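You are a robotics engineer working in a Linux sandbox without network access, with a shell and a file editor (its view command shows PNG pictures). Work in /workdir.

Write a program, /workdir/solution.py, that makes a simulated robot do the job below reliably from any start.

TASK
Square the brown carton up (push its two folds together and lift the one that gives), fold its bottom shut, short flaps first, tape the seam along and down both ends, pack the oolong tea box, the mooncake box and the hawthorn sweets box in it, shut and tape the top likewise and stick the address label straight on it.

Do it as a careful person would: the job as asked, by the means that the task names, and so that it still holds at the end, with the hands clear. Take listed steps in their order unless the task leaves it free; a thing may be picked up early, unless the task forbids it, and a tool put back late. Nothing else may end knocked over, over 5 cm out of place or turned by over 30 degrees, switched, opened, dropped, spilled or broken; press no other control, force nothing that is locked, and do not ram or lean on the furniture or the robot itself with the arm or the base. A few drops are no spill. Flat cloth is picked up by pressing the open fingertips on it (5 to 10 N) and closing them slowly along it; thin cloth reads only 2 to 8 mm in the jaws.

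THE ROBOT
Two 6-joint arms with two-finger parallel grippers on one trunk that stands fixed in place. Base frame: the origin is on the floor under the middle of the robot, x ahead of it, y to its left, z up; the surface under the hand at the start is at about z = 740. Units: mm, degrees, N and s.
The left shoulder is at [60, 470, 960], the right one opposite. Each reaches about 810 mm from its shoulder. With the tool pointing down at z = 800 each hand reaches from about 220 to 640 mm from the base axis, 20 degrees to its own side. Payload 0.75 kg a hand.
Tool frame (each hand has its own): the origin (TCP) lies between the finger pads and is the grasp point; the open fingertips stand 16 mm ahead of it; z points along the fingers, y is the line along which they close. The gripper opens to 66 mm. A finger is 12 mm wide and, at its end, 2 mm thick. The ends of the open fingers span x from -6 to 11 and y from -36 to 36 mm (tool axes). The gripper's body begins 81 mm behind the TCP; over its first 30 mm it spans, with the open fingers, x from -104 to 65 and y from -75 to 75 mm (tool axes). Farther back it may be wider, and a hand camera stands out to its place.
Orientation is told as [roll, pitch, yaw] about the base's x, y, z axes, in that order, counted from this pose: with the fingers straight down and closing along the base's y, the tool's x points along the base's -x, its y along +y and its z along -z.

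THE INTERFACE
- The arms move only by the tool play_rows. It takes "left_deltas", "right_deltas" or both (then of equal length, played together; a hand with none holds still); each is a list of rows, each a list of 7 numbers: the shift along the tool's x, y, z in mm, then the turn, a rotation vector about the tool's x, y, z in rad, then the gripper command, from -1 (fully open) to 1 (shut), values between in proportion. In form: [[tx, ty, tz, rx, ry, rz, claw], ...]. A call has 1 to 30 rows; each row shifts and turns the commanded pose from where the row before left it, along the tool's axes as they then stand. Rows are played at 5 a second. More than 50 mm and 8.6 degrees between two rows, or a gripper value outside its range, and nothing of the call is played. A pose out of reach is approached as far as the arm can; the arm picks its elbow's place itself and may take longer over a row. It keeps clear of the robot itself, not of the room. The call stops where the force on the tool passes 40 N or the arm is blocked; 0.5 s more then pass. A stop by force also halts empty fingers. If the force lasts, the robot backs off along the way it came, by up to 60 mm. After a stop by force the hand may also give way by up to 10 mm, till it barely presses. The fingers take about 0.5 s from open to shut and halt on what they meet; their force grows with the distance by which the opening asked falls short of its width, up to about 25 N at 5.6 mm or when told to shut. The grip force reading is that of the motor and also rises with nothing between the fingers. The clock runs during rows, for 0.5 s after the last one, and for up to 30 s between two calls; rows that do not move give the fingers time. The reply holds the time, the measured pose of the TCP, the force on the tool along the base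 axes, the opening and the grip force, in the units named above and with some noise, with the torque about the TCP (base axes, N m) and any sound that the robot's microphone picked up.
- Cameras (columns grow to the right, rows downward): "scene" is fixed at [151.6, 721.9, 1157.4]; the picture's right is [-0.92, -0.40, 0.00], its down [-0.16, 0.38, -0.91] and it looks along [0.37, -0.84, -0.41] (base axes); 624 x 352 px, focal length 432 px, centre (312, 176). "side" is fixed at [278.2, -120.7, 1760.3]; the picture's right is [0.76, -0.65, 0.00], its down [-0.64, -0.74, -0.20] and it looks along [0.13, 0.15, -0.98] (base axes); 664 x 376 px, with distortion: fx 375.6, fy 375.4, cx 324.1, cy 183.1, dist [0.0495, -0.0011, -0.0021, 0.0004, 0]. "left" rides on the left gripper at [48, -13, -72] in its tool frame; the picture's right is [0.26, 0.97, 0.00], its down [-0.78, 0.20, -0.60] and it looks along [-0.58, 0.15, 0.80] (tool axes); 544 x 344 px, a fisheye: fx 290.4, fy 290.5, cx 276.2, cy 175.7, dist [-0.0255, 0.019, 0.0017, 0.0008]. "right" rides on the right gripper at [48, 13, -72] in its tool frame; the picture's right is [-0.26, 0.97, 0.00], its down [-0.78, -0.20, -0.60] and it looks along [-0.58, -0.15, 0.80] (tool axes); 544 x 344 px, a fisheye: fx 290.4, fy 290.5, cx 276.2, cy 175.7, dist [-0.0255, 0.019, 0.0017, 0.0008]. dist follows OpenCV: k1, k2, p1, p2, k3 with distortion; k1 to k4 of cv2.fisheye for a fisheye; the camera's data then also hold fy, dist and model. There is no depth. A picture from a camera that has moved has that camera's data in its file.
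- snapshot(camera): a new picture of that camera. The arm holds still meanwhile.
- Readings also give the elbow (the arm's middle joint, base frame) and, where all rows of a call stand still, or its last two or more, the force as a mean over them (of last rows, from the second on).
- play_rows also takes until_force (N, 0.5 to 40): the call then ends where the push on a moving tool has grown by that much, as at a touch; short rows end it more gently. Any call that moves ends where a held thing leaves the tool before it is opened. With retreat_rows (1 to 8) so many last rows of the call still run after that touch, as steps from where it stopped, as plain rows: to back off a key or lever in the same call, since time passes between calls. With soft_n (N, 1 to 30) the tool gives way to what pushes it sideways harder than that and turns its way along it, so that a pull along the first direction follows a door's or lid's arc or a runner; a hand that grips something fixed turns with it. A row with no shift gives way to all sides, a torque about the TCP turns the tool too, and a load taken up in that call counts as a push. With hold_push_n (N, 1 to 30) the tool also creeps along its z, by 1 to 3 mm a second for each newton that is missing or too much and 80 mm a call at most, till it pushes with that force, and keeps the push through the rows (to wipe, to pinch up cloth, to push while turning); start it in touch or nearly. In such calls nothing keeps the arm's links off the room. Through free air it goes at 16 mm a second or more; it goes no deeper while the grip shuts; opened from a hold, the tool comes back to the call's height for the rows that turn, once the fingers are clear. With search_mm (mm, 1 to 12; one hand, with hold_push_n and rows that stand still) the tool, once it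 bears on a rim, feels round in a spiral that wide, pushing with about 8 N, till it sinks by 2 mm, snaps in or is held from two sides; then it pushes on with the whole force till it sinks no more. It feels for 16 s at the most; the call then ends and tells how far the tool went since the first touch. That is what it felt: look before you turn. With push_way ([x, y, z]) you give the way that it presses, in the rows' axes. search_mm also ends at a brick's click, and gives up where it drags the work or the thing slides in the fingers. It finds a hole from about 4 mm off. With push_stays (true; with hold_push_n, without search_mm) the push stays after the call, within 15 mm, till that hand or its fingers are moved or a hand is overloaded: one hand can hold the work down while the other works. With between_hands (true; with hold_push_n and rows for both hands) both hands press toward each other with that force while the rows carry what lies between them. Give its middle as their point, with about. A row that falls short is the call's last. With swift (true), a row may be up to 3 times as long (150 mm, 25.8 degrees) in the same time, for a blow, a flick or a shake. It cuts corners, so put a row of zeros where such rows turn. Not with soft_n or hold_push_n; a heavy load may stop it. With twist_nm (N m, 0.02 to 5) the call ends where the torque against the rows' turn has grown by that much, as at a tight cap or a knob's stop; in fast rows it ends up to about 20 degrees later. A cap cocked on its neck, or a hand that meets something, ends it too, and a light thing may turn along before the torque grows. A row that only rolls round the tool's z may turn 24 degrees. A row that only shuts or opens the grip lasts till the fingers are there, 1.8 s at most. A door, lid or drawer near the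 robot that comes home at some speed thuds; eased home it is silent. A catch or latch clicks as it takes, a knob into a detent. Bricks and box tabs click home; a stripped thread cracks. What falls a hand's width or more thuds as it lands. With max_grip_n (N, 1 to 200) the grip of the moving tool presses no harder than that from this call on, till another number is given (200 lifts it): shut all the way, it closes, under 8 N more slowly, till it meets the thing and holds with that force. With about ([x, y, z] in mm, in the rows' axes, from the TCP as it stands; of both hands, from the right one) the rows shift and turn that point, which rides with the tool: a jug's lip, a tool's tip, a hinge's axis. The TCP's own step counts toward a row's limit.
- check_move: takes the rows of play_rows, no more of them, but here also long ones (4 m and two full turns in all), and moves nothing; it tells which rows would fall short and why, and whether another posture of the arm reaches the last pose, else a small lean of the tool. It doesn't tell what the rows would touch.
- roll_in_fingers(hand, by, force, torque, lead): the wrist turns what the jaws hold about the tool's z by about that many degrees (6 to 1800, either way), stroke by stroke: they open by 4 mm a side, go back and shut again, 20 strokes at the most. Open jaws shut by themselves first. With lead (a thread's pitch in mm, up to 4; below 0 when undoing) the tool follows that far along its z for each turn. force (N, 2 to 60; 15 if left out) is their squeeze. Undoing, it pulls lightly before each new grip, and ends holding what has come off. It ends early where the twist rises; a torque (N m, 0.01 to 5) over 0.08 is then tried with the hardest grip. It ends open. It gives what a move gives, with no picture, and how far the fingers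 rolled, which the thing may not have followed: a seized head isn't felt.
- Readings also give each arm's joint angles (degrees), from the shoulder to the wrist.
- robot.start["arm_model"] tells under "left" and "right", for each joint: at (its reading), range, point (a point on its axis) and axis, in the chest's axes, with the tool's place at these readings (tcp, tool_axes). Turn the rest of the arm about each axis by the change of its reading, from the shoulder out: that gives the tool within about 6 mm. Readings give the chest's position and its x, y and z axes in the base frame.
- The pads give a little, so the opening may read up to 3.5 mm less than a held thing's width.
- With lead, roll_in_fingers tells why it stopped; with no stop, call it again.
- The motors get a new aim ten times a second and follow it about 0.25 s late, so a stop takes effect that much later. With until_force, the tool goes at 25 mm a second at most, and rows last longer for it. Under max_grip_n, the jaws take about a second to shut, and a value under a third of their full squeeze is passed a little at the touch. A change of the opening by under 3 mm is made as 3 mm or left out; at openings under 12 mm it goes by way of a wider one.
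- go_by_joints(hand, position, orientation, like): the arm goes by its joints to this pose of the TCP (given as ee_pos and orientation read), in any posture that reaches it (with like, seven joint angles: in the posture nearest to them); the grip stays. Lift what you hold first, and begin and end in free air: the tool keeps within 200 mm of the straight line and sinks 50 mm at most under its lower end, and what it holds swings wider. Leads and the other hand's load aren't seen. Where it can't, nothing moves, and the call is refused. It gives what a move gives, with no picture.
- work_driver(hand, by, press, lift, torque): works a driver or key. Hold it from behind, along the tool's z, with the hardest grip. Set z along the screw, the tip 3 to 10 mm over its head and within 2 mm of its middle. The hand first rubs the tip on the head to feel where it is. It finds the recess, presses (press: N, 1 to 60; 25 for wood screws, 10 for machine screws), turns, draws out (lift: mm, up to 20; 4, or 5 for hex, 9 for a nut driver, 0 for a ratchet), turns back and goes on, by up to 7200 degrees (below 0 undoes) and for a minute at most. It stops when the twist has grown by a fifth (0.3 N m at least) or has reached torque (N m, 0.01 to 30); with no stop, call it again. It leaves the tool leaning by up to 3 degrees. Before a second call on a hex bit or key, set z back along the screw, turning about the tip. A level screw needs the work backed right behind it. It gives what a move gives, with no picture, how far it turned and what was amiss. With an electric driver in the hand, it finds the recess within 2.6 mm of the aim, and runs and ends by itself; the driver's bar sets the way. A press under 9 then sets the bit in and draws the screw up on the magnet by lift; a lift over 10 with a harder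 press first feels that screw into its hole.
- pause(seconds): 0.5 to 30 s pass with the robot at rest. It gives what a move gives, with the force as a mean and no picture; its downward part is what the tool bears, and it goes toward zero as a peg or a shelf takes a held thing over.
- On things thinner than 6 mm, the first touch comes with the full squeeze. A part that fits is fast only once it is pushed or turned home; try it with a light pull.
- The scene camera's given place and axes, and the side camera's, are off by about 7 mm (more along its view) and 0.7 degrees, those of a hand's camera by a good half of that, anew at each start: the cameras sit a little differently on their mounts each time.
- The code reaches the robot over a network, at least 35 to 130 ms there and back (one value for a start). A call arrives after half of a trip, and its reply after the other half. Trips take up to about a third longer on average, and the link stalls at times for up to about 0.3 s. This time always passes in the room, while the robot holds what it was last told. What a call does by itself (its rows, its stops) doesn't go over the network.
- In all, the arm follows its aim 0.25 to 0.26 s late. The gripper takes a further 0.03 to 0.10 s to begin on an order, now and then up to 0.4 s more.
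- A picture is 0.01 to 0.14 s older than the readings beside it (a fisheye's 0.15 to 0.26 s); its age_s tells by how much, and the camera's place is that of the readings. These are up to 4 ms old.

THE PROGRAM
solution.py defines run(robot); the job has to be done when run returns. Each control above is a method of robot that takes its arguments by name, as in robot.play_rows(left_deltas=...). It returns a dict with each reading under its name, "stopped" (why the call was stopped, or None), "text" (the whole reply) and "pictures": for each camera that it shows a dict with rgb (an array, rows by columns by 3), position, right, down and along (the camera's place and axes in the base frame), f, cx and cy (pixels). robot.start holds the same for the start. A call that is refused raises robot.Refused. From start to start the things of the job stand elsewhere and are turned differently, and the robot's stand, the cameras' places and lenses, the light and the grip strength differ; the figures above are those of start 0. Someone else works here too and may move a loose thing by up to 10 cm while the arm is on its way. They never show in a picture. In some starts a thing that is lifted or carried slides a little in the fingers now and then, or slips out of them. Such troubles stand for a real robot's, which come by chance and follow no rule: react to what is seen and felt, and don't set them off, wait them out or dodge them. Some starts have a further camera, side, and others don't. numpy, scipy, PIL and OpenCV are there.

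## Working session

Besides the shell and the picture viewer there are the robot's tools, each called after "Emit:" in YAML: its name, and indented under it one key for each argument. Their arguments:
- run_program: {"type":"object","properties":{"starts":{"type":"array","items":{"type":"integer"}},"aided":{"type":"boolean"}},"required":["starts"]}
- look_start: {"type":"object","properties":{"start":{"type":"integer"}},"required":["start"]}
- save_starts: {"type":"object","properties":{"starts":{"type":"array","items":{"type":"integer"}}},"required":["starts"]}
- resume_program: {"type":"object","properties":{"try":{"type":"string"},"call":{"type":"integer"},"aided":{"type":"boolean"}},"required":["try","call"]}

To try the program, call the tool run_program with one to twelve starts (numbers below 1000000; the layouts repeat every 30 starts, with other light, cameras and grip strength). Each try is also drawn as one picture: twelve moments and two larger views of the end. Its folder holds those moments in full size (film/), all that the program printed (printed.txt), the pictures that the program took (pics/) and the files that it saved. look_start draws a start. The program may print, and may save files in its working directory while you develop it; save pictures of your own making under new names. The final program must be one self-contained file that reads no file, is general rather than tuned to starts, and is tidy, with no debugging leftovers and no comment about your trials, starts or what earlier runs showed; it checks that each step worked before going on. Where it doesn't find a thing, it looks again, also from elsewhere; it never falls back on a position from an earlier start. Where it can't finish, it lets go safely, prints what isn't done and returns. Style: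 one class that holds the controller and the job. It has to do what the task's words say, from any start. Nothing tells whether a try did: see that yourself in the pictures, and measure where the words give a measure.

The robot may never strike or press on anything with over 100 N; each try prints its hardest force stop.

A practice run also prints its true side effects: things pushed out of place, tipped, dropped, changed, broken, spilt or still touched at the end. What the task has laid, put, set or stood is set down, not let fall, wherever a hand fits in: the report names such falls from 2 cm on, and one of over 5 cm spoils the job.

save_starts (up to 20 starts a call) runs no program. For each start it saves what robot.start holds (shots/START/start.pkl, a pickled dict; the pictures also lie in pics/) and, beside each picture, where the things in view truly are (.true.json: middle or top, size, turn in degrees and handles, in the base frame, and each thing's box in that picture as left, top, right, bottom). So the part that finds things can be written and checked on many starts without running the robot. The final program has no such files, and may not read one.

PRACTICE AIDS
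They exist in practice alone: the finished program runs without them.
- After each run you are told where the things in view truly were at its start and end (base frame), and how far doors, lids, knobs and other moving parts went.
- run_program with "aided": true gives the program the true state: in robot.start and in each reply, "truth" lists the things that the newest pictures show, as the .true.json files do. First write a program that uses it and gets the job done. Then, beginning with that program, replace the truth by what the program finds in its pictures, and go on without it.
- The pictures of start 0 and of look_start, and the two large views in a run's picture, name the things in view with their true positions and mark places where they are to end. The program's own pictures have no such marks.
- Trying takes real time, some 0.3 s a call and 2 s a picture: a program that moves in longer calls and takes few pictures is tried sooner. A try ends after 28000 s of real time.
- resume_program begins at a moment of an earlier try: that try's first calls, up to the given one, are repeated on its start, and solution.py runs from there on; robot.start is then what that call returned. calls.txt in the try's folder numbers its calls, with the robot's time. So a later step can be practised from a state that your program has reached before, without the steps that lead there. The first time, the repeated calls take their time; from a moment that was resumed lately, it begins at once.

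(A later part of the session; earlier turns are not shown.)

```bash
cd /workdir; cat dev/src/60_tape.py dev/src/90_job.py
```

```text
    # --------------------------------------------------------------------------------- tape

    def gun_grasp(self, pose, droop=0, lift=0):
        """The waypoint on the handle of the gun that lies at a pose, or that droops onto its roller there."""
        reach = GUN_ROLLER[0] - GUN_HOLD[0]
        shift = vec(reach * (1 - cos(droop)) + 29 * sin(droop), 0, reach * sin(droop) - 29 * (1 - cos(droop)) + lift)
        place = placed(GUN_MIDDLE + GUN_HOLD + shift, pose)
        roll = inverse(LEFT, place, facing(pose[2] + 180, 0))[5]
        return aim(place, facing(pose[2] + 180 + np.clip(roll, -171, 171) - roll, 0))

    def seat_gun(self, values):
        """The gun's place and axes in the tool frame, when shifted and turned by values in the fingers."""
        taken = facing(180, 0).T
        seat = taken @ turn(LEFTWARD, GUN_DROOP) @ turn(values[3:])
        return taken @ (GUN_PIVOT - GUN_HOLD) + seat @ (values[:3] - GUN_PIVOT), seat

    def hold_gun(self, offset, seat):
        self.gun_grip, self.contact[LEFT] = (offset, seat), offset + seat @ GUN_ROLLER

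    def take_gun(self):
        """Takes the gun by its handle with the left hand.

        The grip is light till the handle has risen, so that the gun comes to hang more in line with the fingers.
        """
        for _ in range(5):
            self.find_again('gun', (LEFT,))
            pose = self.things['gun'][1]
            self.travel({LEFT: {**self.gun_grasp(pose, 0, 130), 'claw': opening(46)}}, rest=2)
            seen, support = fit(lambda v: placed(GUN_RED + GUN_MIDDLE, v), pose, (5, 10, 4), self.look(LEFT), (RED,))
            if support < .5 or norm(seen - pose) > 15:
                continue
            self.go({LEFT: [self.gun_grasp(seen, 0, 45)]}, rest=1)
            self.settle(LEFT)
            if self.move({LEFT: [self.gun_grasp(seen)]}, CREEP, rest=1) and self.lag(LEFT)[2] < 6:
                self.settle(LEFT)
                self.move({LEFT: [aim(claw=SHUT)]}, rest=5, max_grip_n=12)
                if self.gun_home is None and self.holds(LEFT, HANDLE_WIDTH, 7):
                    self.gun_home = seen
                self.move({LEFT: [{**self.gun_grasp(seen, droop), 'push': 3 * UP}
                                  for droop in np.linspace(0, GUN_DROOP, 5)[1:]]}, SLOW, rest=1)
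                self.move({LEFT: [aim()]}, rest=3, max_grip_n=200)
                self.hold_gun(*self.seat_gun(np.zeros(6)))
                lifted = self.shifted(LEFT, 190 * UP - 60 * AHEAD, push=NO_PUSH)
                if self.holds(LEFT, HANDLE_WIDTH, 7) and self.move({LEFT: [lifted]}):
                    return
            self.contact[LEFT], self.gun_grip = FINGERTIPS, None
            self.move({LEFT: [aim(claw=opening(46), push=NO_PUSH), aim(), self.shifted(LEFT, HOVER * UP)]}, SLOW)
        raise RuntimeError('the tape gun cannot be taken')

    def gun_aim(self, roller, axes, push=NO_PUSH):
        """The waypoint that has the roller's middle at a place and the gun along these axes."""
        tool = axes @ self.gun_grip[1].T
        return aim(roller - tool @ self.contact[LEFT], tool, push=push)

    def gauge_gun(self):
        """Shows the gun's hub aslant to the scene camera, to measure how the gun sits in the fingers."""
        self.travel({LEFT: self.gun_aim(vec(340, 240, TABLE + 170), turn(UP, 75) @ gun_axes(0))}, rest=2)
        place, axes = self.pose(LEFT)

        def shape_of(values):
            offset, seat = self.seat_gun(values)
            return place + (offset + GUN_HUB @ seat.T) @ axes.T

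        values, support = fit(shape_of, np.zeros(6), (4, 2, 4, 2, 4, .5), self.look('scene'), (RED,), (40, 20, 8, 3))
        if support > .5:
            self.hold_gun(*self.seat_gun(np.clip(values, -8, 8) * (.4, 0, .5, 0, 1, 0)))

    def rolling(self, along, height, lean, aside=0, forward=0, down=0):
        """The waypoint that has the roller's middle at a place by the seam, and pushes it along the seam and down.

        Under load the gun swings to the left in the fingers, most of all on the far end.
        """
        pose = self.things['carton'][1]
        body = turn(UP, pose[2])
        aside += self.tape_aside + np.interp(along, (-110, -86, 92, 110), (-10, -12, -14, -22))
        roller = placed(vec(along, aside, self.level + ON_BOTTOM + height), pose)
        return self.gun_aim(roller, body @ gun_axes(lean), body @ vec(forward, 0, -down))

    def tape_runs(self, *strokes):
        """Plays strokes of the gun, each a list of waypoints. Whether the tape was heard coming off its roll."""
        rips = self.rips
        for stroke in strokes:
            self.go({LEFT: stroke}, CREEP, rest=1)
        return self.rips > rips

    def tape_near_end(self):
        """Rolls up the near end. The tape takes only near the middle, so a silent stroke is repeated to the side."""
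        for force, self.tape_aside in zip((13, 17, 17, 21), self.tape_aside + vec(0, -9, 9, 0)):
            self.go({LEFT: [self.rolling(-132, -10, -5), self.rolling(-132, -TAPE_DROP, -5)]}, rest=1)
            if self.tape_runs([self.rolling(-ON_END, -TAPE_DROP, -5, forward=force)],
                              [self.rolling(-ON_END, -10, -5, forward=force), self.rolling(-ON_END, -6, -5, forward=5)]):
                return self.go({LEFT: [self.rolling(-ON_END, 24, -5, forward=5)]}, CREEP)
        raise RuntimeError('the tape does not take on the end of the carton')

    def land_roller(self, width):
        """Sets the roller on the near end of the seam, feels how far the gun has slid, and returns the place.

        While the fingers are prised apart from this width, the gun is swung back in them.
        """
        for along in (-86, -76, -66):
            along += 12 * np.clip(self.width(LEFT) - width, 0, 2.5)
            self.go({LEFT: [self.rolling(along, 22, 3), self.rolling(along, -4, 5)]}, CREEP, rest=1)
            if self.lag(LEFT)[2] > 5:
                offset, seat = self.gun_grip
                self.hold_gun(offset + (self.lag(LEFT)[2] - ROLLER_RADIUS - 4) * seat[:, 0], seat)
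                break
            self.go({LEFT: [self.rolling(along, 22, 3)]}, CREEP)
        self.go({LEFT: [self.rolling(along, ROLLER_RADIUS, 5, down=TOP_PRESS)]}, CREEP)
        return along

    def tape_seam(self, first):
        """Rolls along the seam in stretches. A silent one is repeated to the side."""
        def on_top(along, lift=0):
            return self.rolling(along, ROLLER_RADIUS + lift, 7, down=0 if lift else TOP_PRESS)

        for start, stop in itertools.pairwise(np.linspace(first, 92, 4)):
            back = max(first, start - 25)
            for aside in self.tape_aside + vec(-9, 9, -18, 0):
                runs = self.tape_runs([on_top(stop)])
                if self.lag(LEFT)[2] < -12:
                    raise RuntimeError('the roller has left the carton')
                if runs:
                    break
                self.go({LEFT: [on_top(stop, 10)]}, CREEP)
                self.tape_aside = aside
                self.go({LEFT: [on_top(back, 10), on_top(back, 1), on_top(back)]}, CREEP)
            else:
                raise RuntimeError('the tape does not take on the seam')

    def tape_far_end(self):
        """Tips the gun over the far edge, rolls down the end and tears the tape off."""
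        self.go({LEFT: [self.rolling(96, 18, 12), self.rolling(108, 18, 45), self.rolling(122, 10, 72)]}, SLOW)
        self.go({LEFT: [self.rolling(120, -4, 78), *(self.rolling(ON_END, height, 80, forward=-10) for height in (-4, -56))]},
                CREEP, rest=1)
        self.go({LEFT: [self.rolling(135, 8 - TAPE_DROP, 60), self.rolling(205, 30 - TAPE_DROP, 40)]}, SLOW)

    def lay_tape(self):
        """Lays one strip over the carton, while the right hand keeps it from being dragged along."""
        self.tape_aside = (0, -6, 6)[self.bad_strips % 3]
        self.bad_strips += 1
        self.gauge_gun()
        width = self.width(LEFT)
        self.travel({LEFT: self.rolling(-50, 35, 0, 130)})
        self.go({LEFT: [self.rolling(-132, 30, 0, 70), self.rolling(-132, 0, -3, 30)]})
        self.tape_near_end()
        first = self.land_roller(width)
        self.go({RIGHT: [self.astride(HOLD_AT, 0, 15), self.beside(HOLD_AT, 0, 15), self.beside(0, 0, 15)]})
        self.go({RIGHT: [self.beside(0, 0), self.beside(0, 15)]}, CREEP)
        self.tape_seam(first)
        self.go({RIGHT: [self.beside(0, 0, 15), self.beside(-55, 0, 15), self.astride(-70, 0, 15)]})
        self.go({RIGHT: [self.astride(-70, 0), self.astride(-70, 15)]}, CREEP)
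        self.tape_far_end()
        self.go({LEFT: [self.rolling(190, 40, 25)], RIGHT: [self.astride(-70, 0, 90)]})

    def beside(self, along, force, lift=0):
        """The waypoint of the right hand beside the gun's way, where it keeps the tape from dragging the carton."""
        pose = self.things['carton'][1]
        axes = facing(pose[2] + np.interp(along, (0, HOLD_AT), (75, 42)), 45)
        return tip_aim(placed(vec(along, -61, self.level + ON_BOTTOM + lift), pose), axes, opening(30), -force * UP, 1)

    def return_gun(self):
        """Lays the gun down where it lay, roller first."""
        hanging = self.gun_grasp(self.gun_home, GUN_DROOP, 35)
        self.travel({LEFT: {**hanging, 'place': hanging['place'] + 155 * UP - 60 * AHEAD}})
        self.go({LEFT: [hanging]}, rest=1)
        self.contact[LEFT], self.gun_grip = FINGERTIPS, None
        self.move({LEFT: [{**self.gun_grasp(self.gun_home, GUN_DROOP), 'push': 3 * UP}]}, CREEP)
        self.move({LEFT: [{**self.gun_grasp(self.gun_home, droop), 'push': UP}
                          for droop in np.linspace(GUN_DROOP, 1, 5)]}, SLOW, max_grip_n=12)
        self.release(LEFT, HANDLE_WIDTH + 13, HOVER)

    def is_taped(self):
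        """Whether the seam and 50 mm of each end are more orange than the card beside them."""
        pose = self.things['carton'][1]
        stations = np.r_[-151:-120:15, -80:81:20, 121:152:15]
        runs, asides = np.meshgrid(stations, (-50, -42, -10, 0, 10, 42, 50), indexing='ij')
        heights = self.level + ON_BOTTOM - np.maximum(0, np.abs(runs) - 103)
        points = placed(np.dstack([np.clip(runs, -103, 103), asides, heights]), pose)
        normals = np.where(np.abs(stations)[:, None] > 103, np.outer(np.sign(stations), heading(pose[2])), UP)
        best = np.zeros(len(stations))
        for post in [REST, *ELSEWHERE]:
            for view in self.look_from(post):
                pixels = project(view, points)
                tint = np.log(lookup(view['light'][..., 0] / view['light'][..., 2], pixels, np.nan, order=1))
                sight = view['eye'] - points[:, 3]
                shown = (sight * normals).sum(1) > .15 * norm(sight)
                shown &= np.isin(lookup(view['colour'], pixels, UNSEEN), (CARD, TAPE, YELLOW, DARK)).all(1)
                excess = np.median(tint[:, 2:5], 1) - np.median(tint[:, [0, 1, 5, 6]], 1)
                best = np.fmax(best, np.where(shown, excess, 0))
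            if best.min() > .14:
                return True
        return False

    def shut_flaps(self):
        """Folds whatever flaps stand open, and leaves the right hand holding them down."""
        pose = self.things['carton'][1]
        if max(pose[3], pose[5]) < 25:
            self.place_carton(WORK_POSE)
            for hold in (20, 30, 30, None):
                pose = self.things['carton'][1]
                if min(pose[4], pose[6]) > 75:
                    break
                if hold is None:
                    raise RuntimeError('the short flaps do not stay down')
                self.fold_short_flaps(hold)
                self.find_standing(*((pose[3], far, pose[5], near) for far, near in [(86, 86), (0, 86), (86, 0), (0, 0)]))
        if min(pose[3], pose[5]) > 80:
            self.travel({RIGHT: self.astride(HOLD_AT, 0, 90)})
            self.go({RIGHT: [self.astride(HOLD_AT, 0, 15)]})
            self.go({RIGHT: [self.astride(HOLD_AT, 0), self.astride(HOLD_AT, 15)]}, CREEP)
        else:
            self.fold_long_flaps()
        pose = self.find_standing(FOLDED, (pose[3], 90, 90, 90), (90, 90, pose[5], 90), hands=(LEFT,))
        if min(pose[3:]) < 80:
            raise RuntimeError('a long flap has stayed open')

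    def seal(self):
        """Folds the open end of the standing carton shut, tapes it and puts the gun back, as far as that is not done."""
        if self.level not in self.taped:
            self.shut_flaps()
        self.take_gun()
        if self.level not in self.taped:
            self.lay_tape()
        self.return_gun()

    def is_sealed(self):
        before = self.things['carton'][1][3:]
        pose = self.find_standing(FOLDED, before, *((angle, 86, angle, 86) for angle in (70, 45, 20, -10, -40)))
        if min(pose[3:]) > 80 and self.is_taped():
            self.taped.add(self.level)
            self.bad_strips = 0
        if self.gun_home is not None:
            self.find_again('gun')
            off = self.things['gun'][1] - self.gun_home
            if norm(off[:2]) < 24 and abs(wrap(off[2])) < 12:
                self.gun_home = None
        return self.level in self.taped and self.gun_home is None
    # -------------------------------------------------------------------------- the whole job

    def back_off(self, hand, loaded):
        """Draws a hand back along its fingers and up, as far as its joints allow."""
        claw = self.goal[hand]['claw']
        self.move({hand: [aim(claw=claw if loaded else min(claw, opening(20)), push=NO_PUSH)]}, rest=2)
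        for way, distance in (-self.goal[hand]['axes'][:, 2], 0 if loaded else 50), (UP, 150):
            goal, free = self.goal[hand], 0
            while free < distance and (goal['place'] + free * way)[2] < TABLE + 400 and joint_margin(
                    inverse(hand, goal['place'] + (free + 10) * way, goal['axes'], goal['q'])) > 1:
                free += 10
            self.move({hand: [self.shifted(hand, free * way)]}, SLOW)

    def withdraw(self):
        """Brings both hands to rest from wherever a step has failed, and sets down what they still hold."""
        for _ in range(3):
            try:
                self.wait(1)
                if self.gun_grip is not None and self.width(LEFT) < 10:
                    self.contact[LEFT], self.gun_grip = FINGERTIPS, None
                if self.held_box and self.width(self.held_box[1][0]) < 10:
                    self.held_box = None
                loaded = LEFT if self.gun_grip is not None else self.held_box and self.held_box[1][0]
                for hand in sorted(HANDS, key=lambda hand: -self.pose(hand)[0][2]):
                    self.back_off(hand, hand == loaded)
                self.retire(*(hand for hand in HANDS if hand != loaded))
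                if self.gun_grip is not None:
                    self.return_gun()
                elif self.held_box:
                    self.set_box_down(self.things[self.held_box[0]][1])
                return self.retire(*HANDS)
            except (RuntimeError, self.robot.Refused) as trouble:
                print(f'While withdrawing: {trouble}')

    def steps(self):
        """The job in order: what is to be done, the action, and the check that it has worked."""
        return [('find the things', self.survey, lambda: self.furniture is not None),
                ('square the carton', self.square, self.is_square),
                ('stand it on end', self.stand_up, self.is_standing),
                ('shut and tape the bottom', self.seal, self.is_sealed),
                ('turn the carton over', self.turn_over, self.is_upright),
                ('spread the top flaps', self.spread_flaps, self.is_spread),
                *((f'pack the {name}', partial(self.pack_box, name), partial(self.is_packed, name)) for name in PACKED_AT),
                ('shut and tape the top', self.seal, self.is_sealed),
                ('stick the label on', self.label, self.is_labelled)]

    def achieve(self, task, action, check):
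        """Acts till the check finds the task done. False if it never does."""
        for self.attempt in range(6):
            try:
                action()
            except (RuntimeError, self.robot.Refused) as trouble:
                print(f'Trying to {task}: {trouble}')
                self.withdraw()
            try:
                if check():
                    return True
            except (RuntimeError, self.robot.Refused) as trouble:
                print(f'Checking on the attempt to {task}: {trouble}')
                self.withdraw()
        return False

    def work(self):
        steps = self.steps()
        while steps and self.achieve(*steps[0]):
            steps.pop(0)
        self.withdraw() if steps else self.retire(*HANDS)
        print('Not done: ' + ', '.join(step[0] for step in steps) if steps else 'The job is done.')


def run(robot):
    Packer(robot).work()
```

```bash
cd /workdir; cat dev/src/10_vision.py dev/src/20_things.py
```

```text
# ------------------------------------------------------------------------------------ vision
# A shape is an array of quadrilaterals, each wound anticlockwise as seen from outside.

TABLE_TOP, CARD, TAPE, YELLOW, RED, GREEN, GREY, DARK, WHITE, UNSEEN = range(10)
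# Logarithms of red and blue over green, relative to the table top, of the first seven colours.
TINTS = np.array([(0, 0), (.38, -.2), (.57, -.47), (.42, -.8), (1, 0), (-.3, -.15), (.16, .11)])
CARTON_COLOURS = (CARD, TAPE)
NEARBY = (10, 5, 3)  # pixels by which an edge is looked for, round by round
CELL = 4.0
PLAN = np.stack(np.meshgrid(np.arange(120, 900, CELL), np.arange(-640, 680, CELL), indexing='ij'), -1)
BLOCK_FACES = np.array([(0, 1, 3, 2), (4, 6, 7, 5), (0, 4, 5, 1), (2, 3, 7, 6), (0, 2, 6, 4), (1, 5, 7, 3)])


def corners(*spans):
    return np.array(list(itertools.product(*spans)), float)


def block(xs, ys, zs):
    return corners(xs, ys, zs)[BLOCK_FACES]


def disc(centre, radius, side=1):
    """A level disc that faces up (side 1) or down (side -1)."""
    rim = centre + radius * np.array([heading(side * 15 * i) for i in range(25)])
    return np.array([(centre, *rim[i:i + 3]) for i in range(0, 24, 2)])


def project(view, points):
    """The pixels at which a view shows points."""
    local = (points - view['eye']) @ view['axes']
    radius = norm(local[..., :2]) + 1e-9
    k = view.get('dist')
    if view.get('model') == 'fisheye':
        slant = np.minimum(np.arctan2(radius, local[..., 2]), 1.5)
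        flat = local[..., :2] * (slant * np.polyval([*k[::-1], 1], slant ** 2) / radius)[..., None]
    else:
        flat = local[..., :2] / np.maximum(local[..., 2], radius / 2)[..., None]
        if k is not None:
            x, y, r2 = flat[..., 0], flat[..., 1], norm(flat) ** 2
            gain = np.polyval([k[4], k[1], k[0], 1], r2)
            flat = np.stack([x * gain + 2 * k[2] * x * y + k[3] * (r2 + 2 * x * x),
                             y * gain + 2 * k[3] * x * y + k[2] * (r2 + 2 * y * y)], -1)
    return flat * (view['f'], view.get('fy', view['f'])) + (view['cx'], view['cy'])


def lookup(image, pixels, outside, order=0):
    return map_coordinates(image, np.moveaxis(pixels[..., ::-1], -1, 0), order=order, cval=outside)


def plan_at(height):
    return np.dstack([PLAN, np.full(PLAN.shape[:2], TABLE + height)])


def cells(points):
    """The (column, row) places of points on the plan."""
    return ((points[..., :2] - PLAN[0, 0]) / CELL)[..., ::-1]


def sort_colours(view, usual):
    """Names the colour of each pixel, with the table top as the reference.

    usual is the table's tint and brightness in the camera's last picture, or None. Returns
    them for this picture.
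    """
    logs = np.log(cv2.GaussianBlur(view['rgb'].astype(np.float32), (0, 0), 1) + 4)
    tones = np.dstack([logs[..., 0] - logs[..., 1], logs[..., 2] - logs[..., 1], logs[..., 1]])
    pixels = project(view, plan_at(0)[42:112, 40:280])
    seen = np.column_stack([lookup(tones[..., i], pixels, np.nan).ravel() for i in range(3)])
    seen = seen[np.isfinite(seen[:, 0])]
    if usual is None:
        seen = seen[seen[:, 2] > np.percentile(seen[:, 2], 80) - .6]
        usual = np.median(seen[seen[:, 0] < np.percentile(seen[:, 0], 30)], 0)
    for _ in range(5):
        alike = (norm(seen[:, :2] - usual[:2]) < .08) & (np.abs(seen[:, 2] - usual[2]) < .5)
        if alike.sum() > 150:
            usual = np.median(seen[alike], 0)
    tones -= usual
    colour = norm(tones[:, :, None, :2] - TINTS).argmin(2).astype(np.uint8)
    colour[(colour == GREY) & (tones[..., 2] > .1)] = WHITE
    colour[((colour == GREY) & (tones[..., 2] < -.35)) | (logs.max(2) < usual[2] - 1.3)] = DARK
    view['colour'] = colour
    view['light'] = ((view['rgb'] + 4.0) / np.exp(usual[2] + vec(usual[0], 0, usual[1]))).astype(np.float32)
    return usual


def screens(colours):
    """The colours of what may hide a thing of these colours: the robot, and the carton."""
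    return (DARK, UNSEEN) if CARD in colours else (DARK, UNSEEN, CARD)


def share(views, height, colours):
    """For each cell of the plan at a height, the share of the views that show these colours."""
    plane = plan_at(height)
    seen = np.array([lookup(view['colour'], project(view, plane), UNSEEN) for view in views])
    hits = np.isin(seen, colours)
    return (hits.sum(0) / ((hits | ~np.isin(seen, screens(colours))).sum(0) + .3)).astype(np.float32)


def footprint(shape, margin=0):
    """The cells of the plan that lie under a shape or within a margin of it."""
    mask = np.zeros(PLAN.shape[:2], np.uint8)
    for quad in cells(shape):
        cv2.fillPoly(mask, [np.int32(quad * 16)], 1, shift=4)
    return room(mask > 0) <= margin


def room(taken):
    """For each cell of the plan, the distance to the nearest one that is taken."""
    return CELL * distance_transform_edt(~taken)


def stencil(shape, angle, radius):
    """The cells that a shape covers when turned by angle, in a square of so many cells a side."""
    mask = np.zeros((2 * radius + 1,) * 2, np.uint8)
    for quad in shape @ turn(UP, angle).T:
        cv2.fillPoly(mask, [np.int32((quad[:, 1::-1] / CELL + radius) * 16)], 1, shift=4)
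    return mask


def search(parts, angles, allowed=True):
    """The pose at which (shape, plan of shares) parts match best, and its score up to 1."""
    radius = int(max(norm(shape[..., :2]).max() for shape, _ in parts) / CELL) + 6
    best = None, -np.inf
    for angle in angles:
        score = 0
        for shape, shares in parts:
            inside = stencil(shape, angle, radius)
            around = cv2.dilate(inside, np.ones((9, 9), np.uint8)) - inside
            kernel = inside / inside.sum() - .5 * around / around.sum()
            score = score + cv2.filter2D(shares, -1, kernel, borderType=cv2.BORDER_CONSTANT) / len(parts)
        score = np.where(allowed, score, -1)
        cell = np.unravel_index(score.argmax(), score.shape)
        if score[cell] > best[1]:
            best = vec(*PLAN[cell], angle), score[cell]
    return best


def search_near(views, shape, pose, colours):
    """The pose near a given one at which the views show the corners of a shape in its colours."""
    points = np.unique(shape.reshape(-1, 3).round(-1), axis=0) * (.9, .9, .95)
    shifts = corners(np.arange(-140, 141, 14), np.arange(-140, 141, 14), (0,))
    best = None, -np.inf
    for angle in pose[2] + np.arange(-48, 49, 12):
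        spots = placed(points, (*pose[:2], angle)) + shifts[:, None]
        seen = np.concatenate([lookup(view['colour'], project(view, spots), DARK) for view in views], 1)
        score = np.isin(seen, colours).sum(1) + (seen == DARK).sum(1) / 2
        if score.max() > best[1]:
            best = vec(*pose[:2] + shifts[score.argmax(), :2], angle, *pose[3:]), score.max()
    return best[0]


def showing(views, shape, colours):
    """The views in which these colours fill a good part of the place of a shape."""
    mix = np.random.default_rng(0).dirichlet(np.ones(4), 30)
    points = (mix @ shape).reshape(-1, 3)
    filled = vec(*(np.isin(lookup(view['colour'], project(view, points), UNSEEN), colours).mean() for view in views))
    return [view for view, part in zip(views, filled) if part >= .6 * filled.max()]


def outline(view, shape):
    """Points on the outline of a shape in a view: (first corner, second corner, part of the way
    between them), their pixels, and the outward normals there."""
    normals = np.cross(shape[:, 2] - shape[:, 0], shape[:, 3] - shape[:, 1])
    faces = np.flatnonzero((normals * (view['eye'] - shape[:, 0])).sum(1) > 0)
    first = 4 * faces[:, None] + (0, 1, 2, 3)
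    second = np.roll(first, -1, 1)
    points = shape.reshape(-1, 3)
    steps = np.linspace(0, 1, 6, endpoint=False)[:, None]
    rims = project(view, points[first][:, :, None] * (1 - steps) + points[second][:, :, None] * steps)
    covered = np.zeros([2 * size for size in view['colour'].shape], np.uint8)
    for rim in rims:
        cv2.fillPoly(covered, [np.int32(rim.reshape(-1, 2) * 32)], 1, shift=4)
    first, second = first.ravel(), second.ravel()
    counts = np.round(norm(project(view, points[first]) - project(view, points[second])) / 6).astype(int)
    part = np.concatenate([(np.arange(count) + .5) / max(count, 1) for count in (0, *counts)])[:, None]
    first, second = np.repeat(first, counts), np.repeat(second, counts)
    pixels, further = (project(view, points[first] * (1 - t) + points[second] * t) for t in (part, part + 1e-3))
    normals = (further - pixels)[:, ::-1] * (-1, 1) / (norm(further - pixels)[:, None] + 1e-12)
    free = np.all([lookup(covered, 2 * (pixels + normals * out), 1) == 0 for out in (1, 4)], 0)
    return (first[free], second[free], part[free]), pixels[free], normals[free]


def match_outline(view, shape, colours, reach):
    """Looks up to reach pixels across the outline of a shape for the edge of these colours.

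    Returns the outline points that found one, the edge's pixels, the normals, and the number
    of outline points that nothing hides.
    """
    points, pixels, normals = outline(view, shape)
    steps = np.arange(-reach - 5, reach + 5.1, .5)
    across = pixels[:, None] + normals[:, None] * steps[:, None]
    seen = lookup(view['colour'], across, DARK)
    inside = np.isin(seen, colours)
    if WHITE in colours:
        weights, beyond = np.full(3, .1), ~inside
    else:
        weights = np.exp(np.insert(TINTS[colours[0]], 1, 0))
        weights, beyond = unit(weights - weights.mean()), ~inside & (seen != DARK)
    contrast = lookup(view['light'] @ np.float32(weights), across, 0, order=1)
    fall = -gaussian_filter1d(contrast, 2, axis=1, order=1)
    fall *= np.roll(inside, 5, 1) & np.roll(beyond, -5, 1) & np.roll(beyond, -8, 1) & (np.abs(steps) <= reach)
    best = (fall * np.exp(-(steps / reach) ** 2)).argmax(1)
    rows = np.arange(len(best))
    found = fall[rows, best] > .006
    middle = len(steps) // 2
    shown = found | ~np.isin(seen[:, [middle - 6, middle + 6]], screens(colours)).any(1)
    return [part[found] for part in points], across[rows, best][found], normals[found], shown.sum()


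def fit_together(shapes_of, guess, spread, views, palette, reaches):
    """Fits the values of some shapes so that the outline of each follows the edges of its colours.

    Returns the values and the share of the visible outlines that agrees with them.
    """
    guess = np.asarray(guess, float)

    def match(view, shapes, reach):
        found, shown, before = [], 0, 0
        for shape, colours in zip(shapes, palette):
            (first, second, part), pixels, normals, count = match_outline(view, shape, colours, reach)
            found.append((first + before, second + before, part, pixels, normals))
            shown, before = shown + count, before + 4 * len(shape)
        return [np.concatenate(column) for column in zip(*found)], shown

    def misses(values):
        points = np.concatenate(shapes_of(values)).reshape(-1, 3)
        return np.concatenate([
            ((project(view, points[first] * (1 - part) + points[second] * part) - pixels) * normals).sum(1)
            for view, ((first, second, part, pixels, normals), _) in zip(views, matches)])

    scaled = np.zeros(len(guess))
    for reach in reaches:
        shapes = shapes_of(guess + scaled * spread)
        matches = [match(view, shapes, reach) for view in views]
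        scaled = least_squares(lambda s: np.r_[misses(guess + s * spread), s], scaled, loss='cauchy',
                               f_scale=max(1, reach / 4), max_nfev=8, xtol=1e-4, ftol=1e-4).x
    values = guess + scaled * spread
    return values, (np.abs(misses(values)) < 1.5).sum() / (sum(shown for _, shown in matches) + 5)


def fit(shape_of, guess, spread, views, colours, reaches=(20, 10, 5, 3)):
    return fit_together(lambda values: [shape_of(values)], guess, spread, views, [colours], reaches)


# ------------------------------------------------------------------------------------ things

# The flat carton, about its middle. The fold that gives is at +x, the bottom flaps are at -y.
FLAT = np.concatenate([block((-170, -30), (-47, 47), (0, 8)), block((-166.5, -33.5), (-117, 117), (4, 8)),
                       block((-30, 170), (-51, 51), (0, 12)), block((-26.5, 166.5), (-121, 121), (9, 12)),
                       block((-166.5, 26.5), (-121, 121), (0, 3))])
FLAT_RIM = np.concatenate([corners(np.linspace(-170, 170, 15), (-121, 121), (0,)),
                           corners((-170, 170), np.linspace(-121, 121, 11), (0,))])
FINGER_LANE = block((-215, 260), (-45, 45), (0, 1))
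SQUARING_ROOM = np.concatenate([FLAT_RIM, corners((-240, -205), (-25, 0, 25), (0,)),
                                corners((200, 235, 270), (-70, 0, 70), (0,)),
                                corners((300,), (-25, 25), (0,))])
LONG_HINGE, SHORT_HINGE = 51, 47  # from the middle of the walls
ON_FLAPS, ON_BOTTOM = LONG_HINGE + 70, LONG_HINGE + 3  # heights of that middle over the table
PIVOT = 24  # from that middle toward the open end
STRAIGHT, FOLDED = (0, 0, 0, 0), (90, 90, 90, 90)
BOXES = {'mooncake box': (RED, (110, 56, 36)), 'hawthorn sweets box': (YELLOW, (85, 45, 32)),
         'oolong tea box': (GREEN, (105, 54, 40))}
# Where each box goes: along the carton, and how far above its floor. The last lies on the other two.
PACKED_AT = {'oolong tea box': (30, 0), 'mooncake box': (-30, 0), 'hawthorn sweets box': (0, 40)}
FLOOR = 6
# The tape gun's x runs from the handle toward the roller; lying, its z is up.
GUN_MIDDLE = vec(0, 0, 29)
GUN_HANDLE = block((-153, -27), (-29, -9), (-17, 17))
GUN_HUB = np.concatenate([disc(vec(35.5, 8, 25 * side), 37, side) for side in (1, -1)])
GUN_ROLL = disc(vec(35.5, 8, 24), 55)
GUN_RED = np.concatenate([GUN_HANDLE, GUN_HUB])
GUN_BULK = np.concatenate([GUN_HANDLE, GUN_ROLL, block((80, 154), (-63, -5), (-29, 29))]) + GUN_MIDDLE
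GUN_ROLLER, ROLLER_RADIUS = vec(141.5, -50.5, 0), 10
GUN_HOLD, GUN_PIVOT, HANDLE_WIDTH = vec(-50, -19, -7), vec(-46, -19, -13), 23
GUN_DROOP = 46  # by which it is let swing down in the fingers
# The label's x runs from its free end into the feeder.
LABEL = block((-57, 57), (-38, 38), (74.5, 75))
FEEDER = block((-34, 84), (-60, 60), (0, 75))


def box_shape(size):
    return block((-size[0] / 2, size[0] / 2), (-size[1] / 2, size[1] / 2), (0, size[2]))


def carton_shape(upper, lower, corner=90):
    """The opened carton about its middle, with its long walls along x and its flaps at both ends of z.

    upper and lower are the flaps' inward angles at the walls toward -y, +x, +y and -x.
    """
    slant = 70 * heading(corner)
    posts = [-100 * AHEAD - slant, 100 * AHEAD - slant, 100 * AHEAD + slant, -100 * AHEAD + slant]
    parts = []
    for i, post in enumerate(posts):
        side = posts[(i + 1) % 4] - post
        hinge = SHORT_HINGE if i % 2 else LONG_HINGE
        panels = [block((0, 3), (0, norm(side)), (-hinge, hinge))]
        for end, angle in (1, upper[i]), (-1, lower[i]):
            flap = block((0, 3), (3.5, norm(side) - 3.5), sorted((0, 70 * end)))
            panels.append(flap @ turn(LEFTWARD, angle * end) + UP * hinge * end)
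        parts.append(np.concatenate(panels) @ [np.cross(unit(side), UP), unit(side), UP] + post)
    return np.concatenate(parts)


def lying_carton(corner, far=STRAIGHT):
    """The carton on a long wall, about that wall's middle, with open flaps toward -y."""
    return (carton_shape(STRAIGHT, far, corner) + 70 * heading(corner)) @ turn(AHEAD, 90).T + 3 * UP


def standing_carton(level, upper):
    """The carton on end, with its middle at the level ON_FLAPS or ON_BOTTOM."""
    return carton_shape(upper, STRAIGHT if level == ON_FLAPS else FOLDED) + UP * level


def pivot_height(rolled):
    """The height of the point by which the carton is squeezed, when rolled so far off its open flaps."""
    return 103 * sin(rolled) + max((ON_FLAPS - PIVOT) * cos(rolled), -(ON_BOTTOM + PIVOT) * cos(rolled))


def rolled_carton(rolled):
    """The carton with its bottom shut, about that point."""
    return (carton_shape(FOLDED, STRAIGHT) + UP * PIVOT) @ turn(LEFTWARD, -rolled).T + UP * pivot_height(rolled)


def gun_axes(lean):
    """The axes of the gun on its roller, travelling along x with its handle leaning that way."""
    return turn(LEFTWARD, lean) @ np.column_stack([-UP, -AHEAD, LEFTWARD])


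def hand_points(width):
    """Points on the surface of a hand in the tool frame, with its fingers so far open."""
    fingers = [corners((-6 - .34 * back, 6 + .34 * back), vec(-1, 1) * (width / 2 + 2 + .32 * back), (16 - back,))
               for back in (0, 16, 36, 56, 76)]
    return np.concatenate([*fingers, corners((-22, 22), (-75, -38, 0, 38, 75), (-81, -112)),
                           corners((45, 65), (-30, 0, 30), (-82, -103)),
                           corners((-65, -92, -120), (-30, 30), (-110, -150)),
                           corners((-35, 35), (-35, 35), (-150, -195, -235))])
```

```bash
cd /workdir; cat dev/src/40_table.py
```

```text
    # ---------------------------------------------------------------------------- the table

    def survey(self):
        """Calibrates, finds the things, and maps what else stands on the table."""
        views = self.calibrate()
        for name, finder in self.finders().items():
            self.things[name] = finder(views[12:]) or self.insist(finder, name)
        marks = [(FLAT, CARTON_COLOURS, self.things['carton'][1]), (LABEL, (WHITE,), self.things['feeder'][1]),
                 *((self.things[name][0], BOXES[name][:1], self.things[name][1]) for name in BOXES)]
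        self.adjust(views, marks, (12, 6, 3, 3))
        for name, finder in self.finders().items():
            self.things[name] = finder(views[12:]) or self.things[name]
        known = np.any([footprint(placed(*thing), 10) for thing in self.things.values()], 0)
        self.table_top = cv2.medianBlur(np.uint8((share(views, 0, (TABLE_TOP,)) > .2) | known), 5) > 0
        behind = room(self.table_top | (PLAN[..., 0] < 500))
        self.furniture = np.where(behind > 0, np.minimum(20 + 1.4 * behind, 270), 0)
        self.furniture[PLAN[..., 0] < SHELF_FRONT] = SHELF_HEIGHT

    def finders(self):
        """For each thing, what turns views into its (shape, pose), or into None."""
        return {'carton': self.find_flat, 'gun': self.find_gun, 'feeder': self.find_feeder,
                **{name: lambda views, name=name: self.find_box(name, views) for name in BOXES}}

    def find_gun(self, views):
        parts = [(GUN_HANDLE, share(views, 44, (RED,))), (GUN_HUB, share(views, 54, (RED,))),
                 (GUN_ROLL, share(views, 50, (RED, TAPE, YELLOW)))]
        pose, score = search(parts, range(0, 360, 6))
        pose, support = fit(lambda v: placed(GUN_RED + GUN_MIDDLE, v), pose, (15, 15, 8), views, (RED,), NEARBY)
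        return (GUN_BULK, pose) if score > .4 and support > .5 else None

    def find_feeder(self, views):
        parts = [(LABEL, share(views, 75, (WHITE,))), (FEEDER, share(views, 60, (WHITE, GREY, DARK)))]
        pose, score = search(parts, range(-90, 90, 5), room(share(views, 0, (TABLE_TOP,)) > .5) < 70)
        pose, support = fit(lambda v: placed(LABEL, v), pose, (15, 15, 10), views, (WHITE,), NEARBY)
        return (np.concatenate([LABEL, FEEDER]), pose) if score > .5 and support > .5 else None

    def find_box(self, name, views):
        """A box on the table, lying flat or, after a fall, on another face."""
        colour, (length, width, height) = BOXES[name]
        allowed = ~footprint(placed(*self.things['gun']), 10)
        found = []
        for size in (length, width, height), (length, height, width), (width, height, length):
            shape = box_shape(size)
            pose, score = search([(shape, share(views, .8 * size[2], (colour,)))], range(0, 180, 6), allowed)
            clear = showing(views, placed(shape, pose), (colour,))
            pose, support = fit(lambda v: placed(shape, v), pose, (15, 15, 15), clear, (colour,), NEARBY)
            found.append((support - .15 * (size[2] != height), shape, pose) if score > .18 else (0,))
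            if found[-1][0] > .75:
                break
        support, *box = max(found, key=lambda entry: entry[0])
        return tuple(box) if support > .5 else None

    def relief(self, *without):
        """The height of what stands on each cell of the plan, with a margin round it."""
        heights = self.furniture
        for name, (shape, pose) in self.things.items():
            if name not in without:
                heights = np.maximum(heights, footprint(placed(shape, pose), 4) * shape[..., 2].max())
        return heights

    def is_clear(self, hand, waypoint, width, relief):
        """Whether a hand reaches a waypoint without meeting anything in a relief."""
        points = waypoint['place'] + hand_points(width) @ waypoint['axes'].T
        return reaches(hand, waypoint) and (points[:, 2] - TABLE - lookup(relief, cells(points), 0)).min() > 3

    # -------------------------------------------------------------------------------- boxes

    def box_grips(self, name, tilts, sideways=(0,)):
        """The ways to take a box across its width, best first: (hand, point, axes) in its own frame."""
        shape, pose = self.things[name]
        length, width, height = np.ptp(shape, axis=(0, 1))
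        relief = self.relief(name)
        grips = []
        for hand, tilt, side, shift, flip in itertools.product(HANDS, tilts, sideways, (0, .25, -.25), (0, 180)):
            axes = facing(flip, tilt, side)
            grip = hand, turn(UP, flip) @ vec(shift * length, 0, height - 2 - abs(tilt) / 5), axes
            if self.can_hold(grip, pose, width, relief):
                roll = inverse(hand, *self.gripping(grip, pose).values())[5]
                cost = abs(tilt) + 2 * abs(side) + 60 * abs(shift) + 60 * (hand == LEFT) + abs(roll) / 50
                grips.append((cost, grip))
        return [grip for _, grip in sorted(grips, key=lambda entry: entry[0])]

    def gripping(self, grip, pose, lift=0):
        _, point, axes = grip
        return aim(placed(point, pose) + UP * lift, turn(UP, pose[2]) @ axes)

    def can_hold(self, grip, pose, width, relief):
        return all(self.is_clear(grip[0], self.gripping(grip, pose, lift), min(66, width + 14), relief)
                   for lift in (0, HOVER))

    def take_box(self, name, grip):
        """Takes a box and lifts it. False, with the hand open above it, if it moved or slipped."""
        hand, (shape, pose) = grip[0], self.things[name]
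        width = np.ptp(shape[..., 1])
        above = self.gripping(grip, pose, HOVER)
        behind = aim(above['place'] + 35 * above['axes'][:, 0], above['axes'])
        self.travel({hand: {**(behind if reaches(hand, behind) else above), 'claw': OPEN}}, rest=2)
        seen, support = fit(lambda v: placed(shape, v), pose, (6, 6, 6), self.look(hand), BOXES[name][:1], NEARBY)
        if support > .65:
            pose = seen
        else:
            self.find_again(name)
            change = self.things[name][1] - pose
            if norm(change[:2]) + abs(wrap(change[2], 180)) > 10:
                return False
            self.travel({hand: above})
        self.things[name] = shape, pose
        self.go({hand: [self.gripping(grip, pose, 30)]}, rest=1)
        self.settle(hand)
        held = self.move({hand: [self.gripping(grip, pose)]}, CREEP) and self.lag(hand)[2] < 6
        if held:
            self.move({hand: [aim(claw=SHUT)]}, rest=5, max_grip_n=BOX_GRIP)
            held = self.holds(hand, width) and self.move({hand: [self.gripping(grip, pose, HOVER)]})
        if not (held and self.holds(hand, width)):
            self.move({hand: [aim(claw=OPEN), aim(), self.gripping(grip, pose, HOVER)]}, SLOW)
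            return False
        self.held_box = name, grip
        return True

    def set_box_down(self, pose):
        """Carries the held box to a pose on the table."""
        name, grip = self.held_box
        hand, shape = grip[0], self.things[name][0]
        self.travel({hand: self.gripping(grip, pose, HOVER)})
        self.go({hand: [self.gripping(grip, pose, 30)]})
        self.go({hand: [self.gripping(grip, pose, 2)]}, CREEP)
        self.things[name] = shape, pose
        self.release(hand, np.ptp(shape[..., 1]), HOVER)

    def holds(self, hand, width, within=5):
        return abs(self.width(hand) - width + 1.3) < within

    def release(self, hand, width, lift):
        """Rests what the hand holds on what is under it, opens a little and rises."""
        self.bear({hand: -3 * UP})
        self.held_box = None
        self.go({hand: [aim(claw=max(OPEN, opening(width + 10)))]}, rest=2)
        self.go({hand: [self.shifted(hand, 35 * UP, push=NO_PUSH)]}, SLOW)
        self.go({hand: [self.shifted(hand, (lift - 35) * UP)]})

    def find_again(self, name, hands=HANDS):
        self.things[name] = self.insist(self.finders()[name], name, hands)

    def parking(self, name, grip, zone):
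        """The best pose outside a zone at which a grip can set a box down and an upright one take it."""
        hand, shape = grip[0], self.things[name][0]
        relief = self.relief(name)
        space = room((relief > 0) | ~self.table_top | zone)
        rim = corners(np.linspace(-1, 1, 5), (-1, 0, 1), (0,)) * np.ptp(shape, axis=(0, 1)) / 2
        poses = corners(np.arange(280, 560, 20), np.arange(100, 580, 20) * SIDE[hand], np.arange(-180, 180, 30))
        free = np.array([lookup(space, cells(placed(rim, pose)), 0).min() for pose in poses])
        cost = norm(poses[:, :2] - PARKING[hand]) - 8 * np.minimum(free, 45)
        cost += np.abs(wrap(poses[:, 2] - self.things[name][1][2])) / 4
        upright = [(hand, UP * (shape[..., 2].max() - 2), facing(flip, PACKING_TILT)) for flip in (0, 180)]
        for pose in poses[free > 12][np.argsort(cost[free > 12])]:
            if self.can_hold(grip, pose, 60, relief) and any(self.can_hold(way, pose, 60, relief) for way in upright):
                return pose
        return None

    def shift_box(self, name, zone):
        """One try at moving a box out of a zone, to where a hand takes it from straight above."""
        grips = self.box_grips(name, (0, 15, -15, 30, -30, 45, -45), (0, 10, -10))
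        if not grips:
            return self.draw_box(name)
        for keep_out, grip in itertools.product((zone, False), grips[:4]):
            pose = self.parking(name, grip, keep_out)
            if pose is not None:
                break
        else:
            raise RuntimeError(f'there is no room to set the {name} down')
        if not self.take_box(name, grip):
            return self.find_again(name)
        self.set_box_down(pose)
        if grip[0] == LEFT:
            self.retire(LEFT)

    def draw_box(self, name):
        """Draws a box that no grip reaches toward the nearer shoulder, under a fingertip."""
        shape, pose = self.things[name]
        top = placed(UP * shape[..., 2].max(), pose)
        hand = min(HANDS, key=lambda hand: norm(SHOULDER[hand] - top))
        space = room(self.relief(name) > 12)
        rim = placed(shape, pose).reshape(-1, 3)
        shifts = {veer: 60 * heading(bearing(SHOULDER[hand] - top) + veer) for veer in range(-75, 76, 15)}
        veer = max(shifts, key=lambda veer: min(15, lookup(space, cells(rim + shifts[veer]), 0).min()) - abs(veer) / 10)
        self.drag({hand: [top, top + shifts[veer]]}, 4)
        self.find_again(name)

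    def drag(self, tracks, force):
        """Presses shut fingertips on the first points of {hand: points} and draws them along the rest."""
        def touching(hand, point):
            hinge = unit(np.cross(UP, SHOULDER[hand] - point))
            for tilt in range(0, 46, 3):
                waypoint = tip_aim(point + UP * 6 * sin(tilt), turn(hinge, tilt) @ TOOL_DOWN, SHUT)
                if all(reaches(hand, aim(waypoint['place'] + UP * lift, waypoint['axes']), 6) for lift in (0, 80)):
                    break
            return waypoint

        paths = {hand: [touching(hand, point) for point in points] for hand, points in tracks.items()}
        self.travel({hand: {**path[0], 'place': path[0]['place'] + 80 * UP} for hand, path in paths.items()})
        self.go({hand: [self.shifted(hand, -60 * UP)] for hand in paths})
        self.go({hand: [self.shifted(hand, -17 * UP)] for hand in paths}, CREEP)
        self.bear({hand: -force * UP for hand in paths})
        self.go({hand: [self.shifted(hand, point['place'] - path[0]['place'], axes=point['axes']) for point in path[1:]]
                 for hand, path in paths.items()}, SLOW)
        self.go({hand: [aim(push=NO_PUSH), self.shifted(hand, 80 * UP)] for hand in paths})

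    def clear_zone(self, zone):
        """Moves the boxes out of a zone."""
        for attempt in range(12):
            inside = [name for name in BOXES if (footprint(placed(*self.things[name])) & zone).any()]
            if not inside:
                return
            inside.sort(key=lambda name: norm(self.things[name][1][:2] - PARKING[RIGHT]))
            self.shift_box(inside[attempt // 4 % len(inside)], zone)
        raise RuntimeError('a box is in the way')

    # ---------------------------------------------------------------------- the flat carton

    def plan_slide(self, last):
        """Poses along which the flat carton slides, clear of what must stay, till it can be squared at a heading.

        Returns their cost and the poses.
        """
        start = self.things['carton'][1]
        space = room(self.relief('carton', *BOXES) > 0)
        places = corners(np.arange(320, 520, 10), np.arange(-40, 260, 10))
        angles = np.linspace(start[2], last, 5 + int(abs(start[2] - last) / 7))[1:]

        def crowding(points, angle):
            spots = places[:, None] + (points @ turn(UP, angle).T)[:, :2]
            return 30 * np.maximum(0, 22 - lookup(space, cells(spots), 0).min(1)) ** 2

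        steps = norm(places[:, None] - places) ** 2
        cost, parents = norm(places - start[:2]) ** 2, []
        for angle in angles[:-1]:
            total = (cost + crowding(FLAT_RIM, angle))[:, None] + steps
            parents.append(total.argmin(0))
            cost = total.min(0)
        cost += 4 * crowding(SQUARING_ROOM, last) + norm(places - SQUARING_POSE[:2]) ** 2
        path = [cost.argmin()]
        for parent in parents[::-1]:
            path.insert(0, parent[path[0]])
        cost = cost.min() + 6 * (last - SQUARING_POSE[2]) ** 2 + 30 * abs(last - start[2])
        return cost, np.vstack([start, np.column_stack([places[path], angles])])

    def slide(self, path):
        """Slides the flat carton along a path of poses under two fingertips."""
        spots = corners(np.arange(-150, 151, 10), np.arange(-100, 101, 10), (10,))
        tracks = np.stack([placed(spots, pose) for pose in path], 1)
        costs = {hand: norm(tracks[..., :2] - (380, 100 * SIDE[hand])).max(1) for hand in HANDS}
        apart = (tracks[:, None, :, 1] - tracks[None, :, :, 1]).min(2)
        cost = costs[LEFT][:, None] + 2 * costs[RIGHT] + 20 * np.maximum(0, 175 - apart)
        self.drag(dict(zip(HANDS, tracks[list(np.unravel_index(cost.argmin(), cost.shape))])), 6)

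    def lay_out(self):
        """Brings the flat carton to where it can be squared, with the boxes out of the way."""
        for _ in range(8):
            _, path = min(map(self.plan_slide, SQUARING_POSE[2] + np.arange(-14, 8, 7)), key=lambda plan: plan[0])
            zone = np.any([footprint(placed(FLAT, pose), 12) for pose in path[1:]], 0)
            zone |= footprint(placed(FINGER_LANE, path[-1]), 12) | (norm(PLAN - WORK_POSE[:2]) < 200)
            self.clear_zone(zone)
            views = self.look_from(REST)
            moved = False
            for name, finder in self.finders().items():
                before = self.things[name][1]
                self.things[name] = finder(views) or self.things[name]
                moved |= norm(self.things[name][1][:2] - before[:2]) > 15
            if moved:
                continue
            if norm(path[-1, :2] - path[0, :2]) < 18 and abs(path[-1, 2] - path[0, 2]) < 6:
                return
            self.slide(path[np.abs(path[:, 2] - path[0, 2]) < 56])
            self.find_again('carton')
        raise RuntimeError('the flat carton does not come into place')
```

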